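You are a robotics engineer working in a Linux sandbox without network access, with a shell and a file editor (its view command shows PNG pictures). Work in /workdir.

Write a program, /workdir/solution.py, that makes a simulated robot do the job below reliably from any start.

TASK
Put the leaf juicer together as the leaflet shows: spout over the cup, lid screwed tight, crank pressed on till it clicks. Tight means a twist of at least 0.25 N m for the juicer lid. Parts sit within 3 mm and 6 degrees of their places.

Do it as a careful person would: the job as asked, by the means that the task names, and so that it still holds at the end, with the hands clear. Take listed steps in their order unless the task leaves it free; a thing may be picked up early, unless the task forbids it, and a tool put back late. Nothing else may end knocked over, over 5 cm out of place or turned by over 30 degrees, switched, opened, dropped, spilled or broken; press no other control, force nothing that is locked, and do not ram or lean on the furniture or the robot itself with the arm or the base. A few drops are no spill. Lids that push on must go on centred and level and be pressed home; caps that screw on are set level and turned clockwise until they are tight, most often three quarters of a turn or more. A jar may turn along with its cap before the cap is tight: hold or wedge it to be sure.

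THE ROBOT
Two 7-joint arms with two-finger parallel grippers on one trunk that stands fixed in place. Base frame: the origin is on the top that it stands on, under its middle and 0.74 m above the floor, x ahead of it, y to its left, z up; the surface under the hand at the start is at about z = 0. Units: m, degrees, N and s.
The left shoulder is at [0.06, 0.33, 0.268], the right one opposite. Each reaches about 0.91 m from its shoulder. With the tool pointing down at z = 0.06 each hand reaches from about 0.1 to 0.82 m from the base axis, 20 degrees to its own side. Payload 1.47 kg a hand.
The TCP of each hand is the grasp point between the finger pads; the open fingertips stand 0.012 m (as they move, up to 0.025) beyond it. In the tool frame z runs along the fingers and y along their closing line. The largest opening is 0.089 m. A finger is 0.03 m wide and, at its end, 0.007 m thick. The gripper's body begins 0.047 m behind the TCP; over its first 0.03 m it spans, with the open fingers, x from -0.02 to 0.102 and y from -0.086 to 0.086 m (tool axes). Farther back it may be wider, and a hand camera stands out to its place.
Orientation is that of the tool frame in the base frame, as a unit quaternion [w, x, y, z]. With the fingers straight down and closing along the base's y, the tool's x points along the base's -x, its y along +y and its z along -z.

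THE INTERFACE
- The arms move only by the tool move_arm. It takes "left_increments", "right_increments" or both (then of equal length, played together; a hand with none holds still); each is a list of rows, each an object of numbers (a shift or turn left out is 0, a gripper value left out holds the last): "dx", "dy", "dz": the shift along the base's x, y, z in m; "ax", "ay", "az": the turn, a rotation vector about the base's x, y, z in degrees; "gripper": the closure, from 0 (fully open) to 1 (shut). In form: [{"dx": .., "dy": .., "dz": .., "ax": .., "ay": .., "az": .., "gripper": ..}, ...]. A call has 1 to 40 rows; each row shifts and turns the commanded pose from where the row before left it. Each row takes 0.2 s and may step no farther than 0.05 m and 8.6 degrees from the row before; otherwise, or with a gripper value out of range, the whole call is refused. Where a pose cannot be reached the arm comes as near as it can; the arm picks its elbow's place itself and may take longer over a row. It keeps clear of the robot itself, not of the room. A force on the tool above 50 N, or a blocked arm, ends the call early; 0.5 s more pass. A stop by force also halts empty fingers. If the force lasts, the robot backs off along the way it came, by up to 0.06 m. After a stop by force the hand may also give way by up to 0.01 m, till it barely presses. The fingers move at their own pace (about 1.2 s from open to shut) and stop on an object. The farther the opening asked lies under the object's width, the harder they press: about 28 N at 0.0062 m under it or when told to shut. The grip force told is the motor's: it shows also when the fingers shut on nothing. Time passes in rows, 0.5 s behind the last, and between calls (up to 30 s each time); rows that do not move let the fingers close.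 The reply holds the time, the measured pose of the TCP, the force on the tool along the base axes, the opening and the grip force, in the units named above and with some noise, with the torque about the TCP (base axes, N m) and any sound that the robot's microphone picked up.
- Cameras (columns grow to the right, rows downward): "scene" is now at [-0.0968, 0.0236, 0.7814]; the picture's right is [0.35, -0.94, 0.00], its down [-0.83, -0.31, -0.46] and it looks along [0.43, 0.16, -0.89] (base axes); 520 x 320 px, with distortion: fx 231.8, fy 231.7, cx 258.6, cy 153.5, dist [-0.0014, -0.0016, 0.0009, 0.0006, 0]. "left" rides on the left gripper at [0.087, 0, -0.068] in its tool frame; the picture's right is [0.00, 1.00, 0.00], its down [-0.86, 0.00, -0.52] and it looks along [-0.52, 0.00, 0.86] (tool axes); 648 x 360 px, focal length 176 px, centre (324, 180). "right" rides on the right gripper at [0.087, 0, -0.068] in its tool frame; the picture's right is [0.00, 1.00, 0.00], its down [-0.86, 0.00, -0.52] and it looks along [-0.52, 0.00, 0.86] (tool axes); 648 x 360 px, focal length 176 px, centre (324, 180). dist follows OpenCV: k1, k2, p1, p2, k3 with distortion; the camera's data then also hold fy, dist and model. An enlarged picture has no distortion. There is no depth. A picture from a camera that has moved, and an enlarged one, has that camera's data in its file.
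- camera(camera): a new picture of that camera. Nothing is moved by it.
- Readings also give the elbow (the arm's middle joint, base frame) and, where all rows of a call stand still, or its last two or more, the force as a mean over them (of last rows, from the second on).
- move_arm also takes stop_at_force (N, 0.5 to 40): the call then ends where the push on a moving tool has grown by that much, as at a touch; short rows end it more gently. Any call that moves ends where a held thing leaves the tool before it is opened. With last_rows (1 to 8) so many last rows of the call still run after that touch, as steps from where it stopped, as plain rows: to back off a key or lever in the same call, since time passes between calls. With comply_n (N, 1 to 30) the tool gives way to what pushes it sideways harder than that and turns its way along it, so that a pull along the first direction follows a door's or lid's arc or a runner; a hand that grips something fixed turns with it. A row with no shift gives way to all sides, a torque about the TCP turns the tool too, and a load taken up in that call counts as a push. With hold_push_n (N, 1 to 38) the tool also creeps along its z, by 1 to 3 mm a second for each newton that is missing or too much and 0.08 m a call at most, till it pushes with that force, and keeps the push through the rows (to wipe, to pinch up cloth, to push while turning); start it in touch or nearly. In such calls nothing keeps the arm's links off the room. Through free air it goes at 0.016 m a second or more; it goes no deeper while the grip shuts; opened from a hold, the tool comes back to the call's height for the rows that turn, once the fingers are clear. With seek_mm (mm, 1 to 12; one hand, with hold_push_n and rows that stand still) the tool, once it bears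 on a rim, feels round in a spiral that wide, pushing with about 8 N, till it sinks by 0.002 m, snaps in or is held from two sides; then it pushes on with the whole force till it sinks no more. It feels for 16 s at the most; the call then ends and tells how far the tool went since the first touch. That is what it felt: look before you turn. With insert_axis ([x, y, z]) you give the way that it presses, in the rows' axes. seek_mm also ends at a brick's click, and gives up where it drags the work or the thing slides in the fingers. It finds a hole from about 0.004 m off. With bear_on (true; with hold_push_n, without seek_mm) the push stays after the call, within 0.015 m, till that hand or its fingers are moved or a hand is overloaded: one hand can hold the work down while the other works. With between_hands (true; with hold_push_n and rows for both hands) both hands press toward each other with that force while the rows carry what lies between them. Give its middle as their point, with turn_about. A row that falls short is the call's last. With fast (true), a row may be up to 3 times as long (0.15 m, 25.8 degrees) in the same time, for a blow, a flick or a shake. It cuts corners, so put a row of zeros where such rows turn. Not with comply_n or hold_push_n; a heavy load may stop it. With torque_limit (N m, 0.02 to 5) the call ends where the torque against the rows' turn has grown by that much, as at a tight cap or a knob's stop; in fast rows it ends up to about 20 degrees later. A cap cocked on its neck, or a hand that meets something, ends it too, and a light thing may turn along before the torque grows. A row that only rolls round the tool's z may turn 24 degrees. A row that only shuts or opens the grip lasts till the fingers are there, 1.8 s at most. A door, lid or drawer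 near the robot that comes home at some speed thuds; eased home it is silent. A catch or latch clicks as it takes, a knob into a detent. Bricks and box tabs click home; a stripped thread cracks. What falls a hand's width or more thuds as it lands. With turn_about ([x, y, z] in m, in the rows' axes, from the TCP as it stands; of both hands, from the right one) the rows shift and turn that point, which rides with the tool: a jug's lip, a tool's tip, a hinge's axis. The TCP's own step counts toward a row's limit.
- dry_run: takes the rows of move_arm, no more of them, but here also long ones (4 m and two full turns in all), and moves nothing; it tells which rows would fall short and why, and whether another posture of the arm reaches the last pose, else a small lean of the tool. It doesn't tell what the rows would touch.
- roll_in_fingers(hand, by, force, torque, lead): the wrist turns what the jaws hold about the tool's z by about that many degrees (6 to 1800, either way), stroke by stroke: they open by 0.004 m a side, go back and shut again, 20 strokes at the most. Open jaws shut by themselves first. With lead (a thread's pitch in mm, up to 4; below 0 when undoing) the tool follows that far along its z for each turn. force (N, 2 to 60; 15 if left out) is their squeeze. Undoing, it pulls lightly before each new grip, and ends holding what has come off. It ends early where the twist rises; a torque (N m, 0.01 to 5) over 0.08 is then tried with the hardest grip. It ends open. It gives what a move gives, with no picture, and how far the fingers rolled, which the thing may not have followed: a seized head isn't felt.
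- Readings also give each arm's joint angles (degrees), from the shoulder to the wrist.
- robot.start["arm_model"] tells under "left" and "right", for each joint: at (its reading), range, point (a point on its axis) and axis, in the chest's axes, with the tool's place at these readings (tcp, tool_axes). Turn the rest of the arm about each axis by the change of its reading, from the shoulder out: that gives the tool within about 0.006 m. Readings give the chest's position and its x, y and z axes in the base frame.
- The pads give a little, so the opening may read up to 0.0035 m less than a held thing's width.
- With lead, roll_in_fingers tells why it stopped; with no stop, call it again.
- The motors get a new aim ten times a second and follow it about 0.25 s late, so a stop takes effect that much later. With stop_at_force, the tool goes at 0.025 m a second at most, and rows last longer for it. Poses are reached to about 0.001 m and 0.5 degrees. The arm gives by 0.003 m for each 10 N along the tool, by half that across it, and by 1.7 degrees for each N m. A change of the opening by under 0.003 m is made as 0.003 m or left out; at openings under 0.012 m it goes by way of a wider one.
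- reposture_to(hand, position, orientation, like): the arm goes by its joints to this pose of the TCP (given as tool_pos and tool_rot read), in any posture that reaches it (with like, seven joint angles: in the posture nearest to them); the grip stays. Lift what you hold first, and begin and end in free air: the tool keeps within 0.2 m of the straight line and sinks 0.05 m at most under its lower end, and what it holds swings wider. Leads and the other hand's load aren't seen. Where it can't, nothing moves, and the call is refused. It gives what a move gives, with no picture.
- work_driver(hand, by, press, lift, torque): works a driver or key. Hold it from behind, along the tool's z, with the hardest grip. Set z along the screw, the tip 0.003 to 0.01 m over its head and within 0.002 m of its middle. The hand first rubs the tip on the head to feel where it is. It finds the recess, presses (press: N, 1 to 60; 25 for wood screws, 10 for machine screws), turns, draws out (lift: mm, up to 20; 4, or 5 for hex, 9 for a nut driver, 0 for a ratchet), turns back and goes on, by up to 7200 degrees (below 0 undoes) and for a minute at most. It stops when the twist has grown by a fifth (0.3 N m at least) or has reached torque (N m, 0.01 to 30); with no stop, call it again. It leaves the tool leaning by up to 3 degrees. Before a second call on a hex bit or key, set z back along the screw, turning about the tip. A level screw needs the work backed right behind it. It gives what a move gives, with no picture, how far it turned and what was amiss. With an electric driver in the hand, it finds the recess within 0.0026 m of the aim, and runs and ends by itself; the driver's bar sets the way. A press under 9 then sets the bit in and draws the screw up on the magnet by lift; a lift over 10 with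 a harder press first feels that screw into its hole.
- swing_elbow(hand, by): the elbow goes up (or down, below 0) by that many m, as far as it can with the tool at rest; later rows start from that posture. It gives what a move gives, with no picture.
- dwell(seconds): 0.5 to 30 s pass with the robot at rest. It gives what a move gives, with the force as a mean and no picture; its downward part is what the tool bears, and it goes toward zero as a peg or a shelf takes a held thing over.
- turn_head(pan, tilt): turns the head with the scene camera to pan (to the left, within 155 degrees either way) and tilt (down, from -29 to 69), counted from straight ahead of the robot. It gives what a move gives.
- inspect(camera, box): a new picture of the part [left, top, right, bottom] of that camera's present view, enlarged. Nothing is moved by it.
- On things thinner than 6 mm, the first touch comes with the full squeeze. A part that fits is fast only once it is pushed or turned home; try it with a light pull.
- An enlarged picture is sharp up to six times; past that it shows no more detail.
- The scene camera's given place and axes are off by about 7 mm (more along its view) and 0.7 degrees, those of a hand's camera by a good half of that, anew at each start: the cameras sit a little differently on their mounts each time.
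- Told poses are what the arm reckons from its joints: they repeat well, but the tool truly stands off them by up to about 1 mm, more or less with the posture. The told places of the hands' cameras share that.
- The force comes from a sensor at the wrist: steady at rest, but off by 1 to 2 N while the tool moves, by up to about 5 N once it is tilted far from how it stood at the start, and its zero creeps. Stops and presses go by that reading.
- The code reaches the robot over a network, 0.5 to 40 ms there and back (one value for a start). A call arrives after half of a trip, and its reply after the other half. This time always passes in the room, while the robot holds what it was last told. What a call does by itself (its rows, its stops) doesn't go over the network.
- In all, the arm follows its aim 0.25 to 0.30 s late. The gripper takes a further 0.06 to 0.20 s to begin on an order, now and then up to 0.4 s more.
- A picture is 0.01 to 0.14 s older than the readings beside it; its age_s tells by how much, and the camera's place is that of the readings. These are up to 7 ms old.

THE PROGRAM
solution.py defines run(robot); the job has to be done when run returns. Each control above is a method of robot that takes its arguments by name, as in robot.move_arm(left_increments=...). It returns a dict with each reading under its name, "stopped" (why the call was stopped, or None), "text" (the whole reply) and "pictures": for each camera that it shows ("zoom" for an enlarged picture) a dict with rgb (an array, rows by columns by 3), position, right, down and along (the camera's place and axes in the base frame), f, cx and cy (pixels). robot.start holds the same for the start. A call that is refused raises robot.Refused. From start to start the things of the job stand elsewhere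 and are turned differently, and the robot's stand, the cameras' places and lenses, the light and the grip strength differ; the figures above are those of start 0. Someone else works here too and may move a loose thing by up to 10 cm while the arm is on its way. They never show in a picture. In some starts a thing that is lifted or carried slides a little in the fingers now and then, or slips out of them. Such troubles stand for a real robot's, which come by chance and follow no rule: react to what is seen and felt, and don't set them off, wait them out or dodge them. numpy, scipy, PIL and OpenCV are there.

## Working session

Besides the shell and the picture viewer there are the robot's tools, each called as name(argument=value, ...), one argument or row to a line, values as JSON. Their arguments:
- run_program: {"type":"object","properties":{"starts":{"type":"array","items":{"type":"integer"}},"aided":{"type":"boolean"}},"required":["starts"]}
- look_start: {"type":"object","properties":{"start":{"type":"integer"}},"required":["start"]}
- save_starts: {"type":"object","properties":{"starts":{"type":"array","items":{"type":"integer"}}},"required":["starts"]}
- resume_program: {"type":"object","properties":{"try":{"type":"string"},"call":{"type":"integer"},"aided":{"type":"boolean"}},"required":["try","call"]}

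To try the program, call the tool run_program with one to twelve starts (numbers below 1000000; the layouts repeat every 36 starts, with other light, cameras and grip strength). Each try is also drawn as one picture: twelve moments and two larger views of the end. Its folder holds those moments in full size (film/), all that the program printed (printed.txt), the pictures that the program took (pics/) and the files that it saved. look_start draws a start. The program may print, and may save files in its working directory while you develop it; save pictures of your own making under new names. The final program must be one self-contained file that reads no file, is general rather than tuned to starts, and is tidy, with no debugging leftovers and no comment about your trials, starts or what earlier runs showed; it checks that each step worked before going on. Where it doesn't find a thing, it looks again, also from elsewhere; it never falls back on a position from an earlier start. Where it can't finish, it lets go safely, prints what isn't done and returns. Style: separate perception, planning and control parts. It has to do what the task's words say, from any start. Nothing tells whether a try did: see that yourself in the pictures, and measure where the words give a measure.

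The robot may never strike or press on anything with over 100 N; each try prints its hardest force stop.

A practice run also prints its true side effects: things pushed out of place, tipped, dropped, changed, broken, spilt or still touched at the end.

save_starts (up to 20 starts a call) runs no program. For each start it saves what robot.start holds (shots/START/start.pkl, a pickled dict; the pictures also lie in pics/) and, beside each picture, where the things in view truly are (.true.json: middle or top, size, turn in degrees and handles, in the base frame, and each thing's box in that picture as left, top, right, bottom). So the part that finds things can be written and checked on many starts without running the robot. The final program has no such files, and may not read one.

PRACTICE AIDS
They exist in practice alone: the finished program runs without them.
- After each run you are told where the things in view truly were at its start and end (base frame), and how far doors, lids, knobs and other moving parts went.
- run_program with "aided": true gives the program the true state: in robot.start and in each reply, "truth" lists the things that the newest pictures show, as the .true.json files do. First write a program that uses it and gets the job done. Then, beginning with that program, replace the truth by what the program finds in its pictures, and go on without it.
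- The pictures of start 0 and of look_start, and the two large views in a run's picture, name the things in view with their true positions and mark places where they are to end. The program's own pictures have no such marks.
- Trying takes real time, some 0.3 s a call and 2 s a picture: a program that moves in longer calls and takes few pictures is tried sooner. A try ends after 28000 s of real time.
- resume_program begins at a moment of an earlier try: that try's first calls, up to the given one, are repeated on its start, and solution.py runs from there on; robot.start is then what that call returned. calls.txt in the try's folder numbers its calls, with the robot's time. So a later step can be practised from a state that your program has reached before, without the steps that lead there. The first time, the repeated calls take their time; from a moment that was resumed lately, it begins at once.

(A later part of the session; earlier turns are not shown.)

```bash
cd /workdir; cat src/30_views.py src/35_fit.py | cut -c1-200
```

```text
# ======================================================================================
# Perception: pictures and views
# ======================================================================================

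# Redness, blueness and lightness of each paint beside the table's, and how much they vary.
TABLE_PAINT = ((0, 0, -0.05), (0.014, 0.018, 0.35))
PAINTS = {
    "white": ((-0.042, 0.092, -0.2), (0.017, 0.032, 0.5)),
    "paper": ((-0.04, 0.09, 0.15), (0.025, 0.03, 0.3)),
    "steel": ((-0.035, 0.09, -0.25), (0.027, 0.042, 0.4)),
    "dim": ((-0.072, 0.19, -0.85), (0.025, 0.055, 0.5)),
    "black": ((-0.052, 0.17, -1.1), (0.035, 0.065, 0.35)),
    "glass": ((-0.09, 0.078, -0.05), (0.024, 0.027, 0.22)),
    "tile": ((-0.14, 0.06, -0.1), (0.025, 0.03, 0.35)),
    "brown": ((0.15, 0.05, -1.1), (0.065, 0.06, 0.4)),
    "red": ((0.8, 0.06, -0.75), (0.3, 0.07, 0.45)),
    "orange": ((0.51, -0.5, -0.6), (0.11, 0.22, 0.4)),
    "lime": ((-0.48, -0.59, -0.5), (0.11, 0.17, 0.45)),
    "pine": ((-0.48, -0.05, -0.8), (0.12, 0.07, 0.45)),
}


def paint_numbers(names):
    return np.array([list(PAINTS).index(name) for name in names], int)


@functools.cache
def paints_of(shape):
    """The numbers of a shape's paints, the more striking first."""
    return paint_numbers([name for name in reversed(PAINTS) if any(solid.paint == name for solid in shape.solids)])


class Lens:
    """What is learnt about a camera: how it truly sits, and the colour that the table has in it."""

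    def __init__(self):
        self.correction = np.eye(4)
        self.table_tint = None


class Picture:
    """A camera's picture, and the maps of colours and edges that are drawn from it."""

    def __init__(self, shot, lens):
        self.lens, self.rgb = lens, np.asarray(shot["rgb"])
        self.size = np.array(self.rgb.shape[1::-1])
        self.focal, self.centre = shot["f"], np.array([shot["cx"], shot["cy"]]) - 0.5
        self.grains = {}

    def shows(self, pixels, margin=2):
        off = abs(pixels - (self.size - 1) / 2) - ((self.size - 1) / 2 - margin)
        return np.maximum(off[..., 0], off[..., 1]) < 0

    def read(self, image, pixels, *layer):
        """Values of a map of this picture, which may be coarser than the picture."""
        row, column = (np.clip((pixels[..., axis] + 0.5) * (count / self.size[axis]), 0, count - 1).astype(int)
                       for axis, count in zip((1, 0), image.shape))
        return image[(row, column, *layer)]

    def tones(self):
        return cv2.GaussianBlur(np.log(np.float32(self.rgb) + 25), (0, 0), 0.8)

    def tints(self):
        """Redness, blueness and lightness, such that a shadow changes only the last."""
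        red, green, blue = cv2.split(cv2.GaussianBlur(np.log(np.float32(self.rgb) + 6), (0, 0), 0.8))
        light = (red + green + blue) / 3
        return np.dstack([red - green, blue - green - 0.07 * light, light])

    def density(self, paint):
        """How likely each pixel's colour is for a paint."""
        centre, spread = np.float32(paint)
        scaled = cv2.transform(self.tints, np.c_[np.eye(3), -centre - self.lens.table_tint] / spread[:, None])
        return cv2.pow(cv2.transform(scaled * scaled, np.array([[1, 1, 1, 6]]) / 6), -4) / spread.prod()

    def table_odds(self):
        """From -1 to 1, whether the table's top is what the picture shows around each pixel."""
        return np.clip(4 * cv2.blur(1 / (1 + 300 / self.density(TABLE_PAINT)), (7, 7)) - 2.6, -1, 1)

    def paint_odds(self):
        """From -1 to 1, whether each pixel shows a paint rather than the table or anything else."""
        table = self.density(TABLE_PAINT)
        return np.dstack([np.float16(2 / (1 + (table + 0.04 / math.prod(paint[1])) / self.density(paint)) - 1)
                          for paint in PAINTS.values()])

    def grain(self, blur):
        """Edge directions as doubled angles: of length near 1 on a clear edge, near 0 on a plain area."""
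        if blur and blur not in self.grains:
            self.grains[blur] = cv2.GaussianBlur(self.grain(0), (0, 0), blur)
        elif blur not in self.grains:
            dx, dy = (cv2.Sobel(self.tones, cv2.CV_32F, *order, scale=0.125) for order in ((1, 0), (0, 1)))
            xx, xy, yy = (cv2.GaussianBlur((a * b).sum(2), (0, 0), 0.7) for a, b in ((dx, dx), (dx, dy), (dy, dy)))
            floor = max(4 * float(np.quantile(xx + yy, 0.25)), 1e-4)
            self.grains[0] = np.dstack([xx - yy, 2 * xy]) / (xx + yy + floor)[..., None]
        return self.grains[blur]

    def edge_support(self, pixels, normals, blur=0):
        """How well the picture's edges agree with these, from -1 to 1."""
        grain, nx, ny = self.read(self.grain(blur), pixels), normals[..., 0], normals[..., 1]
        return grain[..., 0] * (nx * nx - ny * ny) + grain[..., 1] * 2 * nx * ny

    def nearest_edges(self, pixels, normals, reach):
        """Offsets along the normals to the best edge within reach (in pixels), and how clear each is."""
        offsets = np.arange(-reach - 1.5, reach + 1.6, 0.5)
        tangents = np.c_[normals[:, 1], -normals[:, 0]]
        profile = 0
        for aside in (-2, 0, 2):
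            spots = ((pixels + aside * tangents)[:, None] + offsets[:, None] * normals[:, None]).astype(np.float32)
            profile = profile + cv2.remap(self.tones, spots, None, cv2.INTER_CUBIC, borderMode=cv2.BORDER_REPLICATE) / 3
        slope = np.linalg.norm(profile[:, 2:] - profile[:, :-2], axis=2)
        before, here, after = slope[:, :-2], slope[:, 1:-1], slope[:, 2:]
        clarity = here ** 2 / (here ** 2 + 0.02 ** 2)
        merit = ((here >= before) & (here > after)) * clarity * here ** 0.25 / (1 + (offsets[2:-2] / reach) ** 2)
        rows, best = np.arange(len(pixels)), merit.argmax(1)
        a, b, c = before[rows, best], here[rows, best], after[rows, best]
        offset = offsets[2:-2][best] + np.clip(0.25 * (c - a) / np.maximum(2 * b - a - c, 1e-6), -0.25, 0.25)
        aligned = np.clip(1 + self.edge_support(pixels + offset[:, None] * normals, normals), 0, 1)
        return offset, clarity[rows, best] * (merit[rows, best] > 0) * aligned


class View:
    """A picture with its camera's pose, and with the placed shapes that are known to cover parts of it."""

    def __init__(self, picture, frame, screens=()):
        self.picture, self.frame, self.screens = picture, frame, list(screens)
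        self.eye, self.into_camera = frame[:3, 3], inverse(frame)

    def behind(self, screens):
        return View(self.picture, self.frame, self.screens + screens)

    def among(self, things):
        """As `behind`, but where a thing doesn't show in its own paints, something else may lie before it."""
        view = self.behind(things)
        view.uncovered = self.uncovered.copy()
        for shape, frame in things:
            odds = np.float32(self.picture.paint_odds[..., paints_of(shape)]).max(2)
            view.uncovered &= self.free_of([(shape, frame)]) | (cv2.resize(odds, view.uncovered.shape[::-1]) < -0.5)
        return view

    def project(self, points):
        local = apply(self.into_camera, points)
        return local[..., :2] / np.maximum(local[..., 2:], 1e-3) * self.picture.focal + self.picture.centre

    def pixel_size(self, points):
        return np.maximum(apply(self.into_camera, points)[..., 2], 0.02) / self.picture.focal

    def normals(self, points, tangents):
        """Pixels of edge points, and the directions across the edges there."""
        pixels = self.project(points)
        along = unit(self.project(points + 0.1 * MM * tangents) - pixels)
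        return pixels, np.stack([-along[..., 1], along[..., 0]], -1)

    def free_of(self, screens):
        """A coarse map of where none of these screens covers the picture."""
        columns, rows = self.picture.size // 3
        pixels = (grid(range(rows), range(columns))[:, ::-1] + 0.5) * self.picture.size / (columns, rows) - 0.5
        rays = unit(np.c_[(pixels - self.picture.centre) / self.picture.focal, np.ones(len(pixels))])
        free = np.isinf(in_batches(lambda some: range_to(screens, self.eye, some), rays @ self.frame[:3, :3].T, 5000))
        return cv2.erode(free.reshape(rows, columns).astype(np.uint8), np.ones((3, 3))) > 0

    def uncovered(self):
        return self.free_of(self.screens)

    def sees(self, pixels):
        return self.picture.shows(pixels) & self.picture.read(self.uncovered, pixels)

    def sample(self, image, points, *layer):
        """Values of a map of the picture at these points; 0 where they can't be seen."""
        pixels = self.project(points)
        return np.float32(self.picture.read(image, pixels, *layer)) * self.sees(pixels)

    def edges_of(self, shape, frame):
        """Points and tangents along the edges of a placed shape that are in view, and which share these are."""
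        spacing = max(4 * self.pixel_size(apply(frame, shape.middle)), shape.radius / 40)
        points, tangents = shape.visible_edges(apply(inverse(frame), self.eye), spacing)
        points, tangents = apply(frame, points), tangents @ frame[:3, :3].T
        seen = (self.picture.shows(self.project(points), 4)
                & (range_to(self.screens, self.eye, unit(points - self.eye)) > np.linalg.norm(points - self.eye, axis=1)))
        return points[seen], tangents[seen], seen.sum() / max(len(seen), 1)

    def paint_blob(self, paint, points, radius):
        """By how much a paint is commoner within a radius of these points than just beyond it."""
        size = self.picture.size
        sums = cv2.integral(np.float32(self.picture.paint_odds[..., paint]).clip(0)
                            * cv2.resize(self.uncovered.astype(np.float32), tuple(map(int, size))))
        pixels, half = self.project(points), radius / self.pixel_size(points)[:, None]

        def total(reach):
            (left, top), (right, bottom) = (np.clip(pixels + way * reach, 0, size).astype(int).T for way in (-1, 1))
            return sums[bottom, right] - sums[bottom, left] - sums[top, right] + sums[top, left]

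        return (total(half) - (total(3 * half) - total(2 * half)) / 5) / (2 * half[:, 0]) ** 2


def range_to(solids, eye, rays):
    """How far rays from an eye run before they meet one of these placed shapes, its own housing apart."""
    nearest = np.full(len(rays), np.inf)
    for shape, frame in solids:
        centre = apply(frame, shape.middle) - eye
        spare = centre @ centre - shape.radius ** 2
        near = rays @ centre > (np.sqrt(spare) if spare > 0 else -np.inf)
        if near.any():
            hits = shape.first_hit(frame, eye, rays[near])
            nearest[near] = np.minimum(nearest[near], np.where(hits > 0.03, hits, np.inf).min(0))
    return nearest


# ======================================================================================
# Perception: measuring poses by edges
# ======================================================================================

@dataclasses.dataclass
class Fit:
    frame: np.ndarray
    agreement: float    # share of the edges in view that the pictures show where they should be
    in_view: float      # share of the edges that is in view


class Slack:
    """How far a pose may be off: three shifts in mm and three turns, along and about the axes of a pivot."""

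    def __init__(self, expected, shifts, turns, pivot=None):
        self.expected = expected
        self.pivot = pose(expected[:3, 3]) if pivot is None else pivot
        self.spread = np.r_[np.multiply(shifts, MM), np.radians(turns)]

    def frame(self, twist):
        return self.pivot @ twist_pose(twist) @ inverse(self.pivot) @ self.expected

    def effects(self, view, points, pixels, normals):
        """How many pixels each edge point moves across its edge for each unit of a twist."""
        nudged = view.project(points + 0.1 * MM * self.pivot[:3, :3].T[:, None])
        push = ((nudged - pixels) * normals).sum(2).T / (0.1 * MM)
        return np.c_[push, np.cross(apply(inverse(self.pivot), points), push)]


def refine(sights, slack, twist, reaches):
    """Draws shapes onto the nearest edges in pictures. `sights` holds pairs of a view and a shape."""
    for reach in reaches:
        rows, shares = [], []
        for view, shape in sights:
            points, tangents, share = view.edges_of(shape, slack.frame(twist))
            shares.append(share)
            if len(points):
                pixels, normals = view.normals(points, tangents)
                rows.append((slack.effects(view, points, pixels, normals),
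                             *view.picture.nearest_edges(pixels, normals, reach)))
        if not rows:
            return Fit(slack.expected, 0.0, 0.0)
        effects, offsets, clarity = map(np.concatenate, zip(*rows))
        step = np.zeros(6)
        for tolerance in np.geomspace(reach, max(0.8, reach / 4), 8):
            weights = 0.2 * clarity / (1 + ((offsets - effects @ step) / tolerance) ** 2) ** 2
            step = np.linalg.solve(effects.T @ (effects * weights[:, None]) + np.diag(slack.spread ** -2),
                                   effects.T @ (weights * offsets) - twist / slack.spread ** 2)
        twist = twist + step
    return Fit(slack.frame(twist), np.mean(clarity * (abs(offsets - effects @ step) < 1)), max(shares))


def measure(sights, slack, tries=3):
    """The pose within the slack that best lays the shapes on their edges in the pictures."""
    twists = np.random.default_rng(0).normal(size=(2000, 6)) * 1.3 * slack.spread
    support = -0.004 * ((twists / slack.spread) ** 2).sum(1)
    for view, shape in sights:
        points, tangents, _ = view.edges_of(shape, slack.expected)
        if len(points):
            points, tangents = (array[::len(points) // 150 + 1] for array in (points, tangents))
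            moves = twists[:, None, :3] + np.cross(twists[:, None, 3:], apply(inverse(slack.pivot), points))
            pixels = view.project(points + moves @ slack.pivot[:3, :3].T)
            support += (view.picture.edge_support(pixels, view.normals(points, tangents)[1], 2)
                        * view.picture.shows(pixels)).mean(1) / len(sights)
    starts = [np.zeros(6), *twists[np.argsort(-support)[:tries]]]
    return max((refine(sights, slack, twist, (6, 4, 2.5, 2, 1.5)) for twist in starts), key=lambda fit: fit.agreement)
```

```bash
cd /workdir; cat src/40_detect.py src/45_eyes.py | cut -c1-200
```

```text
# ======================================================================================
# Perception: finding things
# ======================================================================================

Aspect = collections.namedtuple("Aspect", "edges tangents patches paints weights halo")
SLANT = (1, -2, 2)   # an ordinary direction to see a thing from


@functools.cache
def aspect(shape, direction):
    """What a shape shows toward a direction. Paints that cover little of it weigh more for their area."""
    eye = shape.middle + max(0.35, 3 * shape.radius) * unit(np.array(direction))
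    points, paints, away = shape.sketch(eye, 26)
    painted = (away == 0) & [paint in PAINTS for paint in paints]
    paints = paint_numbers(paints[painted])
    weights = (np.bincount(paints)[paints] / max(len(paints), 1)) ** -0.5
    return Aspect(*shape.visible_edges(eye, shape.radius / 6), points[painted], paints, weights,
                  points[(away > 1.5) & (away < 2.5)])


def likeness(view, shape, frames, blur=None):
    """For each pose, a quick guess at how much of the colours and, given a blur, the edges the shape explains."""
    eyes = ((view.eye - frames[:, :3, 3])[:, None] @ frames[:, :3, :3])[:, 0]
    codes = np.rint(3 * unit(eyes - shape.middle)).astype(int)
    _, firsts, groups = np.unique(codes @ [49, 7, 1], return_index=True, return_inverse=True)
    usual, odds, result = aspect(shape, SLANT), view.picture.paint_odds, np.zeros(len(frames))
    for group, first in enumerate(firsts):
        look, chosen = aspect(shape, tuple(codes[first])), frames[groups == group]
        merit = view.sample(odds, apply(chosen, look.patches), look.paints) @ look.weights / usual.weights.sum()
        spilt = view.sample(odds, apply(chosen, look.halo), np.bincount(usual.paints).argmax())
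        merit -= np.maximum(spilt, 0).sum(1) / len(usual.halo)
        if blur is not None:
            points = apply(chosen, look.edges)
            pixels, normals = view.normals(points, look.tangents @ chosen[:, :3, :3].transpose(0, 2, 1))
            support = (view.picture.edge_support(pixels, normals, blur) - 0.2) * view.sees(pixels)
            merit = 0.5 * merit + 0.8 * support.sum(1) / len(usual.edges)
        result[groups == group] = merit
    return result


def overlap(view, shape, frame):
    """How well a placed shape and the patch of its paints in the picture cover each other, from 0 to 1."""
    points, paints, away = shape.sketch(apply(inverse(frame), view.eye), 50)
    pixels = view.project(apply(frame, points))
    chances, seen = (np.float32(view.picture.read(view.picture.paint_odds, pixels)) + 1) / 2, view.sees(pixels)
    inside, outside = seen & (away == 0), seen & (away > 1) & (away < 10)
    any_own = chances[:, paints_of(shape)].max(1)
    found = (chances[inside, paint_numbers(paints[inside])] + any_own[inside]).sum() / 2
    return found / (inside.sum() + np.maximum(2 * any_own[outside] - 1, 0).sum() + 1)


def peaks(guesses, merits, apart, count, least):
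    """The best rows of x, y and yaw, leaving out those that are much like a better one."""
    chosen = []
    while len(chosen) < count and merits.max(initial=least) > least:
        chosen.append(guesses[merits.argmax()])
        alike = ((np.linalg.norm(guesses[:, :2] - chosen[-1][:2], axis=1) < apart)
                 & (abs(wrap(guesses[:, 2] - chosen[-1][2])) < 50))
        merits = np.where(alike, least, merits)
    return chosen


def spots_round(centres, reach, step):
    """Level grids of points within reach of some centres."""
    offsets = grid(*[np.arange(-reach, reach + MM, step)] * 2, [0])
    return (np.reshape(centres, (-1, 1, 3)) + offsets[length(offsets) < reach]).reshape(-1, 3)


def search(views, thing, rest, spots, step, yaws=None):
    """Likely poses of a thing that lies in one way on the table, as pairs of merit and pose, the best first.

    Its middle is tried over spots that are a step apart.
    """
    shape, middle = thing.shape, apply(rest, thing.shape.middle)
    if not len(spots):
        return []
    if yaws is None:
        yaws = [0] if thing.plain and abs(rest[2, 2]) > 0.99 else range(0, 360, 15)

    def frames(guesses):
        x, y, yaw = np.transpose(guesses)
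        return flat_pose(x, y, 0, yaw) @ pose(-middle * (1, 1, 0)) @ rest

    def merits(guesses, fineness=None):
        size = np.median([view.pixel_size(np.r_[guesses[0, :2], middle[2]]) for view in views])
        return sum(likeness(view, shape, frames(guesses), fineness and min(8, round(0.5 * fineness / size)))
                   for view in views)

    guesses = np.c_[np.repeat(spots[:, :2], len(yaws), 0), np.tile(yaws, len(spots))]
    guesses = guesses[np.argsort(-in_batches(merits, guesses, 800))[:400]]
    nudges = grid(*[np.linspace(-0.7, 0.7, 5) * step] * 2, np.linspace(-9, 9, 5) if len(yaws) > 1 else [0])
    found = []
    for guess in peaks(guesses, merits(guesses, step), shape.radius / 2, 4, -0.1):
        near = merits(guess + nudges, step / 3)
        found.append((near.max(), frames(guess + nudges[[near.argmax()]])[0]))
    return sorted(found, key=lambda pair: -pair[0])


def search_step(shape):
    return max(shape.radius / 11, 5 * MM)


def blobs(view, shape, points, count, least):
    """For each paint of a shape, those of some points round which it stands out most."""
    return [peak for paint in paints_of(shape)
            for peak in peaks(points, view.paint_blob(paint, points, 0.6 * shape.radius), 1.2 * shape.radius, count, least)]


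def sightings(view, table, thing, rests, free_points):
    """Where a thing may have its middle by a camera's whole view, the likeliest first."""
    shape, step, found = thing.shape, 1.3 * search_step(thing.shape), []
    table_only = view.behind([(SURROUNDINGS, table)])
    for rest in rests:
        centres = blobs(table_only, shape, free_points * (1, 1, 0) + apply(rest, shape.middle) * Z_AXIS, 5, 0.04)
        found += search([view], thing, rest, spots_round(centres, 0.55 * shape.radius, step), step)
    return [apply(frame, shape.middle) for merit, frame in sorted(found, key=lambda pair: -pair[0]) if merit > 0.15]


Sighting = collections.namedtuple("Sighting", "score thing frame")


def explanations(view, middle, rests, height_slack):
    """What may lie near a point, by a close view, the best first. `rests` tells how each thing may lie."""
    guesses = []
    for thing, ways in rests.items():
        step = search_step(thing.shape)
        spots = spots_round(middle, 0.03, step)
        if view.sample(view.picture.paint_odds, spots[:, None], paints_of(thing.shape)).clip(0).max(1).mean() > 0.03:
            found = [pair for rest in ways for pair in search([view], thing, rest, spots, step)]
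            guesses += [(merit, thing, frame) for merit, frame in sorted(found, key=lambda pair: -pair[0])[:3 + len(ways)]]
    found = []
    for merit, thing, frame in guesses:
        if merit > max(0.05, 0.5 * max(guess[0] for guess in guesses)):
            fit = measure([(view, thing.shape)], Slack(frame, (2, 2, height_slack), (0.3, 0.3, 5)), 2)
            found.append(Sighting(rating(view, thing, fit), thing, laid_like(fit.frame, frame)))
    return sorted(found, key=lambda sighting: -sighting.score)


def rating(view, thing, fit):
    """How well a measured pose explains both the edges and the colours of a picture, up to 1."""
    if fit.in_view < 0.5:
        return 0.0
    score = (fit.agreement + overlap(view, thing.shape, fit.frame)) / 2
    if thing is bowl:
        spout = spout_fit(view, fit.frame)
        score -= 0.2 * spout.in_view * max(0, 0.7 - spout.agreement)
    return score


def tumbled(view, thing, middle, ways, supports):
    """Sightings of a thing that leans or perches somewhere along the line of sight to a point.

    Having more freedom than those of a thing that lies flat, they get a lower score for the same likeness.
    """
    shape, found = thing.shape, []
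    for frame in bred_poses(view, thing, middle, tilt_of(np.array(ways)), supports):
        for reach in (5, 2):
            fit = measure([(view, shape)], Slack(frame, [reach] * 3, [reach] * 3, pose(apply(frame, shape.middle))), 1)
            frame = fit.frame
        skin = apply(frame, shape.skin)
        lowest, propped = skin[:, 2].min(), room_at(skin, supports).min() < 8 * MM
        if lowest > -4 * MM and (propped or lowest < 8 * MM and thing.askew_by(frame) > 15):
            found.append(Sighting(rating(view, thing, fit) - 0.06, thing, frame))
    return found


def bred_poses(view, thing, middle, tilts, supports, count=5000):
    """A few unlike poses that are left when the best of many random ones are varied less and less.

    Each is tilted within a right angle of one of these tilts.
    """
    dice, shape = np.random.default_rng(0), thing.shape
    line = view.eye + np.linspace(0.4, 2, 400)[:, None] * (middle - view.eye)
    line = line[(line[:, 2] > 0) & (np.minimum(line[:, 2], room_at(line, supports)) < shape.radius)]
    centres = dice.choice(np.vstack([middle, line]), count) + dice.normal(size=(count, 3)) * 0.25 * shape.radius
    spins = Rotation.from_quat(dice.normal(size=(count, 4)))
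    for spread, kept in ((1, 200), (0.7, 100), (0.5, 60), (0.3, 40), (0.2, 20), (0.1, 7)):
        frames = np.tile(np.eye(4), (len(centres), 1, 1))
        frames[:, :3, :3], frames[:, :3, 3] = spins.as_matrix(), centres - spins.apply(shape.middle)
        blur = min(8, round(0.15 * spread * shape.radius / view.pixel_size(middle)) + 1)
        merits = in_batches(lambda some: likeness(view, shape, some, blur), frames, 2500)
        merits += 20 * np.minimum(apply(frames, shape.skin[::3])[..., 2].min(1) + 3 * MM, 0)
        order = np.argsort((abs(tilt_of(frames)[:, None] - tilts).min(1) > 90) - merits)
        axes = frames[order, :3, 2:3] if thing.plain else frames[order, :3, ::2]
        best = order[np.sort(np.unique(np.rint(2 * axes), axis=0, return_index=True)[1])[:kept]]
        parents, scatter = np.resize(best, count // 2), spread * (np.arange(count // 2) >= len(best))[:, None]
        nudges = dice.normal(size=(3, len(parents), 3)) * scatter
        centres = centres[parents] + shape.radius * (0.12 * nudges[0] + 0.4 * nudges[1, :, :1] * unit(middle - view.eye))
        spins = Rotation.from_rotvec(0.3 * nudges[2]) * spins[parents]
    return frames[best]


def spout_fit(view, frame):
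    """Whether the spout, which alone tells how the bowl is turned, shows where it should."""
    return refine([(view.behind([(BOWL_BODY, frame)]), SPOUT)], Slack(frame, (0.5, 0.5, 0.5), (0.2, 0.2, 1)),
                  np.zeros(6), (2, 1.5))


def laid_like(measured, resting):
    """A measured pose, given the height and tilt of a pose that rests on the table."""
    twist = yaw_of(measured @ inverse(resting))
    return flat_pose(*measured[:2, 3], resting[2, 3], twist) @ pose(rotation=resting[:3, :3])


def table_tint(view, points):
    """The commonest plain colour at these points of the picture."""
    picture, pixels = view.picture, view.project(points)
    plain = view.sees(pixels) & (np.linalg.norm(picture.read(picture.grain(2), pixels), axis=1) < 0.2)
    tints = picture.read(picture.tints, pixels[plain])
    if len(tints) < 30:
        return None
    alike = (abs(tints[::len(tints) // 200 + 1, None, :2] - tints[:, :2]) < (0.02, 0.035)).all(2)
    return np.median(tints[alike[alike.sum(1).argmax()]], axis=0)


def find_table(views):
    """The table's frame: where its top covers most of the table's colour, backed by the wall's."""
    cell, steps = 0.02, np.arange(-1.5, 1.5, 0.02)
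    spots = grid(steps, steps, [0])
    votes = sum(view.sample(view.picture.table_odds, spots) for view in views)
    votes = np.clip(votes, -1, 1).reshape(len(steps), -1).astype(np.float32)
    best, frame = -np.inf, None
    for yaw in range(0, 180, 2):
        index = ((apply(turn(Z_AXIS, yaw), spots)[:, 1::-1] - steps[0]) / cell).astype(np.float32)
        turned = cv2.remap(votes, index.reshape(*votes.shape, 2), None, cv2.INTER_LINEAR)
        covered = cv2.blur(turned, tuple(np.rint(2 * TABLE_HALF[::-1] / cell).astype(int)))
        if covered.max() > best:
            best, frame = covered.max(), turn(Z_AXIS, yaw) @ pose(spots[covered.argmax()])
    slack = Slack(frame, (20, 20, 0.1), (0.01, 0.01, 2))
    frame = refine([(view, TABLE) for view in views], slack, np.zeros(6), (8, 5, 3)).frame
    wall = grid(np.arange(-0.7, 0.7, 0.02), [TABLE_HALF[1]], np.arange(0.04, 0.4, 0.02))

    def backing(table):
        return sum(view.sample(view.picture.paint_odds, apply(table, wall), paint_numbers(["tile"])).clip(0).sum()
                   for view in views)

    return max(frame, frame @ turn(Z_AXIS, 180), key=backing)


# ======================================================================================
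# Perception: using the cameras
# ======================================================================================

LIKELY = 0.56     # the least score of a sighting that is believed
CERTAIN = 0.66    # and of one that overrules an earlier sighting elsewhere
FLAWLESS = 0.76   # and of one beyond which no other is sought


class Eyes:
    """Takes pictures with the robot at rest, and enters what they show into the world."""

    def __init__(self, link, world, start):
        self.link, self.world = link, world
        self.lenses = {camera: Lens() for camera in ("scene", *SIDES)}
        self.whole = {camera: Picture(start["pictures"][camera], lens) for camera, lens in self.lenses.items()}
        self.head = None

    def frame(self, camera):
        if camera == "scene":
            return self.head
        return self.world.tools[camera] @ CAMERA_MOUNT @ self.lenses[camera].correction

    def view_of(self, camera, shot):
        if camera == "scene":
            axes = np.column_stack([shot["right"], shot["down"], shot["along"]])
            self.head = pose(shot["position"], Rotation.from_matrix(axes).as_matrix())
        return View(Picture(shot, self.lenses[camera]), self.frame(camera), self.world.robot_shapes())

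    def look(self, camera):
        """A camera's whole view, or None as long as it hasn't seen the table to judge colours by."""
        self.link.settle()
        view = self.view_of(camera, self.link("camera", camera=camera)["pictures"][camera])
        if self.world.table is None:
            top = grid(np.arange(0, 0.5, 0.01), np.arange(-0.3, 0.3, 0.01), [0])
        else:
            top = self.world.table_points(0.015, 0.03)
        lens = self.lenses[camera]
        if self.world.table is not None or lens.table_tint is None:
            tint = table_tint(view.behind(self.world.things()), top)
            lens.table_tint = lens.table_tint if tint is None else tint
        return None if lens.table_tint is None else view

    def look_with_all(self):
        return {camera: view for camera in self.lenses if (view := self.look(camera))}

    def close_up(self, camera, points, margin=0.0):
        """An enlarged view that holds these points and a margin round them."""
        self.link.settle()
        whole = View(self.whole[camera], self.frame(camera))
        size = whole.picture.size
        pixels = np.clip(whole.project(np.vstack([points + margin * way for way in (*np.eye(3), *-np.eye(3))])), 0, size)
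        half = np.clip((np.ptp(pixels, axis=0) / size).max(), 1 / 6, 1) * size / 2
        centre = np.clip((pixels.min(0) + pixels.max(0)) / 2, half, size - half)
        box = [int(round(edge)) for edge in (*(centre - half), *(centre + half))]
        return self.view_of(camera, self.link("inspect", camera=camera, box=box)["pictures"]["zoom"])

    def see_fingers(self, side):
        """A close view of a hand's own fingers, in the tool's frame, and their outline."""
        outline = finger_outline(self.world.openings[side])
        picture = self.close_up(side, apply(self.world.tools[side], outline.skin), 0.014).picture
        return View(picture, CAMERA_MOUNT), outline

    def calibrate(self, side, sights):
        """Works out from views of its fingers how a hand's camera sits. Tells whether that went well."""
        shifts = grid(*[np.arange(-16, 17, 2) * MM] * 3)

        def support_in(view, outline, some_shifts):
            points, tangents, _ = view.edges_of(outline, np.eye(4))
            pixels, normals = view.normals(points[::2] + some_shifts[:, None], tangents[::2])
            return (view.picture.edge_support(pixels, normals, 3) * view.picture.shows(pixels)).mean(1)

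        support = sum(in_batches(functools.partial(support_in, *sight), shifts, 1000) for sight in sights)
        slack = Slack(np.eye(4), (5, 5, 5), (0.5, 0.5, 0.5), pivot=CAMERA_MOUNT)
        fit = max((refine(sights, slack, np.r_[shifts[index] @ CAMERA_MOUNT[:3, :3], 0, 0, 0], (8, 5, 3, 2, 1.5, 1.5))
                   for index in np.argsort(-support)[:3]), key=lambda fit: fit.agreement)
        self.lenses[side].correction = inverse(CAMERA_MOUNT) @ inverse(fit.frame) @ CAMERA_MOUNT
        return fit.agreement > 0.6

    def find_leaflet(self, views):
        table = self.world.table
        spots = apply(table, grid(np.arange(-0.7, 0.7, 0.04), np.arange(0, 0.43, 0.04), [0]))
        found = search(views, leaflet, leaflet.rest_poses[0], spots, 0.04, yaw_of(table) + np.arange(-30, 31, 15))
        merits = [merit for merit, _ in found] + [0, 0]
        if merits[0] > max(0.6, 1.7 * merits[1]):
            slack = Slack(found[0][1], (12, 12, 0.1), (0.01, 0.01, 3))
            self.world.places[leaflet] = measure([(view, LEAFLET) for view in views], slack).frame

    def examine(self, camera, view):
        """Searches a camera's present view for the things whose places aren't known."""
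        world, tried = self.world, []
        for thing in (base, *world.loose_parts()):
            if thing in world.places:
                continue
            things = world.things()
            points = world.table_points(0.01, 0.02, 0.01)
            points = points[room_at(points, things + world.stands()) > 0.005]
            middles = sightings(view.behind(things), world.table, thing, world.ways[thing], points)[:3]
            if thing in world.trails:
                tops = [apply(frame, shape.skin) for shape, frame in world.things(without=[leaflet])]
                points = np.vstack([points, *tops]) + 0.01 * Z_AXIS
                middles[1:1] = blobs(view.behind([(SURROUNDINGS, world.table)]).among(things), thing.shape,
                                     points[length(points - world.trails[thing]) < 0.4], 2, 0.1)[:3]
            for middle in middles:
                if thing not in world.places and all(length(middle - other) > 0.025 for other in tried):
                    tried.append(middle)
                    self.identify(camera, middle, thing)

    def identify(self, camera, middle, sought):
        """Looks closely at where a thing seems to have its middle, and enters what truly lies there."""
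        world = self.world
        rivals = [base] if sought is base else world.loose_parts()
        view = self.close_up(camera, middle[None], sought.shape.radius + 0.035)
        found = explanations(view.behind(world.things()), middle, {thing: world.ways[thing] for thing in rivals},
                             7 if camera == "scene" else 0.7)
        if sought in world.trails and not (found and found[0].score > FLAWLESS):
            found += tumbled(view.among(world.things()), sought, middle, world.ways[sought], world.things(without=[leaflet]))
        best = max(found, key=lambda sighting: sighting.score, default=None)
        if best and best.score > (CERTAIN if best.thing in world.places else LIKELY):
            world.places[best.thing] = best.frame

    def sees_seated(self, side, part):
        """Whether a part is in its seat although no hand has set it there."""
        seat = self.world.seat(part)
        view = self.close_up(side, apply(seat, part.shape.skin), 0.02).among(self.world.things(without=[part]))
        fit = measure([(view, part.shape)], Slack(seat, (1.2, 1.2, 0.5), (0.5, 0.5, 2)))
        return rating(view, part, fit) > (0.8 if part.shape.clear else 1) * LIKELY

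    def recheck(self, side, part):
        """Makes sure from above of where a part and its neighbours lie, and seeks those that have moved."""
        world, view = self.world, self.look(side)
        if view is None:
            raise Trouble(f"the {side} camera doesn't see the table")
        middle = world.middle(part)
        del world.places[part]
        for other in world.loose_parts():
            if other in world.places and length(world.middle(other) - middle) < 0.25:
                frame, rest_of_view = world.places[other], view.behind(world.things(without=[other]))
                if rest_of_view.sees(view.project(apply(frame, other.shape.skin))).mean() > 0.7:
                    fit = measure([(rest_of_view, other.shape)], Slack(frame, (6, 6, 0.5), (0.1, 0.1, 3)))
                    world.places[other] = laid_like(fit.frame, frame)
                    if overlap(rest_of_view, other.shape, fit.frame) < 0.25:
                        world.lose(other)
        self.identify(side, middle, part)
        if part not in world.places:
            world.lose(part)
        self.examine(side, view)

    def locate(self, view, thing, shifts, turns):
        """Measures a standing thing near its known place."""
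        slack = Slack(self.world.places[thing], shifts, turns)
        return measure([(view.behind(self.world.things(without=[thing])), thing.shape)], slack)

    def locate_load(self, side, view):
        """Measures how a part sits in the fingers. Tells whether it was seen there."""
        world = self.world
        part = world.loads[side][0]
        slack = Slack(world.load_pose(side), (2, 0.7, 2), (1, 3, 2), pivot=world.tools[side] @ shift(z=0.012))
        fit = measure([(view.behind(world.things(without=[part])), part.shape)], slack)
        if fit.agreement > 0.3:
            world.loads[side] = (part, inverse(world.tools[side]) @ fit.frame)
        return fit.agreement > 0.3
```

```bash
cd /workdir; awk 'length>120 {print FILENAME":"FNR": "$0}' src/*.py | sed 's/^src\///'; python3 -m pyflakes --version; python3 -m black --version; python3 -m pycodestyle --version
```

```text
10_geometry.py:111:     squared = length(points)[..., None] ** 2 - 2 * points @ np.swapaxes(centres, -1, -2) + length(centres)[..., None, :] ** 2
20_models.py:56:     pairs = [(0, half + 6, tip - 15, 22), (0, half + 14, tip - 46, 26), (0, 0.64 * half + 36, -62, 30), (0, 22, -80, 42)]
20_models.py:80:     *[Block(x, y, (78, 90), "pine") for side in ((19, 27), (-19, -27)) for x, y in ((side, (-27, 27)), ((-27, 27), side))],
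20_models.py:82:     *[Lathe([(4.5, 12), (2.9, 14.8), (0, 14.8)], "steel", at=(x, y), creases=[1]) for x in (-48, 104) for y in (-38, 38)],
22_things.py:6:                        for x, y in (((np.sign(far) * 700, far), (-far, far)), ((-far, far), (np.sign(far) * 430, far)))])
22_things.py:48:     return tuple(Grip(width, point, pitch, past=past * abs(math.sin(math.radians(pitch))), **options) for pitch in pitches)
22_things.py:99: bowl = Thing("bowl", BOWL, ((0, 0), (90, -20), (90, 90), (90, 200), (180, 0)), keyed=True, seat=(0, 78), guides=((base, 90),),
22_things.py:113:             grips=(Grip(60.4, (0, 0, 9)),), other_grips=grips(60.4, (0, 0, 12), past=6) + grips(18.4, (-19.2, 0, 30), UPRIGHT[:1]))
25_arm.py:42:         return np.concatenate([*(apply(moved[:, link], self.ball_centres[self.ball_links == link]) for link in range(2, 8)),
30_views.py:184:                 & (range_to(self.screens, self.eye, unit(points - self.eye)) > np.linalg.norm(points - self.eye, axis=1)))
40_detect.py:108:             for peak in peaks(points, view.paint_blob(paint, points, 0.6 * shape.radius), 1.2 * shape.radius, count, least)]
40_detect.py:132:             guesses += [(merit, thing, frame) for merit, frame in sorted(found, key=lambda pair: -pair[0])[:3 + len(ways)]]
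40_detect.py:190:         centres = centres[parents] + shape.radius * (0.12 * nudges[0] + 0.4 * nudges[1, :, :1] * unit(middle - view.eye))
45_eyes.py:54:         pixels = np.clip(whole.project(np.vstack([points + margin * way for way in (*np.eye(3), *-np.eye(3))])), 0, size)
45_eyes.py:119:             found += tumbled(view.among(world.things()), sought, middle, world.ways[sought], world.things(without=[leaflet]))
50_routes.py:36:         self.parkings = {side: high_postures(arm, [0.3, 0.55], range(-10, 171, 20), [0]) for side, arm in world.arms.items()}
50_routes.py:59:         rooms.append((gaps_between(centres[:, wrist], centres[:, upper], radii[upper]) - radii[wrist, None]).min((1, 2)))
50_routes.py:88:         drawbacks = np.where(needed > 0.012, 80 * np.maximum(0, 0.06 - needed) + 25 * np.maximum(0, 0.06 - wanted), np.inf)
50_routes.py:120:             parked, sizes, links = self.balls(other(side), np.vstack([self.world.postures[other(side)], self.parkings[other(side)]]), WIDEST)
50_routes.py:122:             room[near] = np.max([(gaps_between(centres[near], balls[links < 5], sizes[links < 5]) - radii[:, None]).min((1, 2))
50_routes.py:178:         near, far = (self.nodes[np.isfinite(dijkstra(self.costs, indices=ends, min_only=True))] for ends in ([0], wanted))
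50_routes.py:195:         """The nodes on the way to that of the first nodes for which the way's cost and the drawback add up to the least."""
55_grasps.py:95:         for move in self.stagings(part, picks, [rest for rest in part.rest_poses if (tilt_of(rest) < 1) == (stops == 1)]):
55_grasps.py:136:             if thing in places and thing is not part and thing.shape.gap(places[thing], apply(place, part.shape.skin)).min() < 0.025:
55_grasps.py:137:                 moves += self.stagings(thing, self.picks(thing, places[thing], thing.grips + thing.other_grips), thing.rest_poses)
55_grasps.py:159:         for side, height in itertools.product(SIDES, np.maximum([self.world.middle(part)[2] - 0.012, skin[:, 2].max() - 0.01], 3 * MM)):
55_grasps.py:167:                 halves, stops = (self.sites(side, 0, pose(far * way) @ tools, lift, [part]) for far in (PUSH / 2, PUSH + 0.01))
55_grasps.py:177:         meetings = {side: list(filter(None, self.midair_sites(side, self.meeting_poses(side)))) for side in SIDES if picks}
55_grasps.py:191:         x, y, z, heading, roll = grid([0.25, 0.38, 0.5], np.linspace(-0.3, 0.3, 5), [0.22, 0.3], [-30, 0, 30], range(0, 360, 90)).T
55_grasps.py:203:             moves += self.carries(side, part, [(pick, seat @ turn(Z_AXIS, yaw)) for pick in alike for yaw in yaws], True)
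55_grasps.py:216:                     found += self.carries(side, part, [(pick, flat_pose(*spot, yaw) @ centred) for spot, yaw in targets], False)
55_grasps.py:220:             moves += [dataclasses.replace(move, cost=move.cost + (tilt_of(rest) > 1)) for move in map(cheapest, by_spot.values())]
55_grasps.py:243:         reaches = np.array([np.linalg.norm(points[:, :2] - arm.shoulder[:2], axis=1) for arm in self.world.arms.values()])
55_grasps.py:271:                       if np.isfinite(costs[index]) and (site is None or site.cost > costs[index] + 0.5 + abs(swivel) / 100)]
55_grasps.py:356:     return (2 * shortfall(arm.slack(postures).min(0), 20, 2) + 3 * shortfall(np.degrees(postures[..., 3]).min(0), 60, 25)
70_job.py:56:         self.link("turn_head", pan=float(np.clip(np.degrees(np.arctan2(*(world.table[1::-1, 3] + (0, 0.15)))), -60, 60)),
70_job.py:144:         """Feels whether the clear cup's top is open, if that is in doubt. Tells whether it stands otherwise than thought."""
70_job.py:432:             text = self.link("roll_in_fingers", hand=side, by=float(end - start), force=25, torque=LID_TORQUE, lead=4)["text"]
70_job.py:434:             world.places[part] = shift(z=world.tools[side][2, 3] - poised[2, 3]) @ world.places[part] @ turn(Z_AXIS, -rolled)
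python3.13: No module named pyflakes
python3.13: No module named black
python3.13: No module named pycodestyle
```

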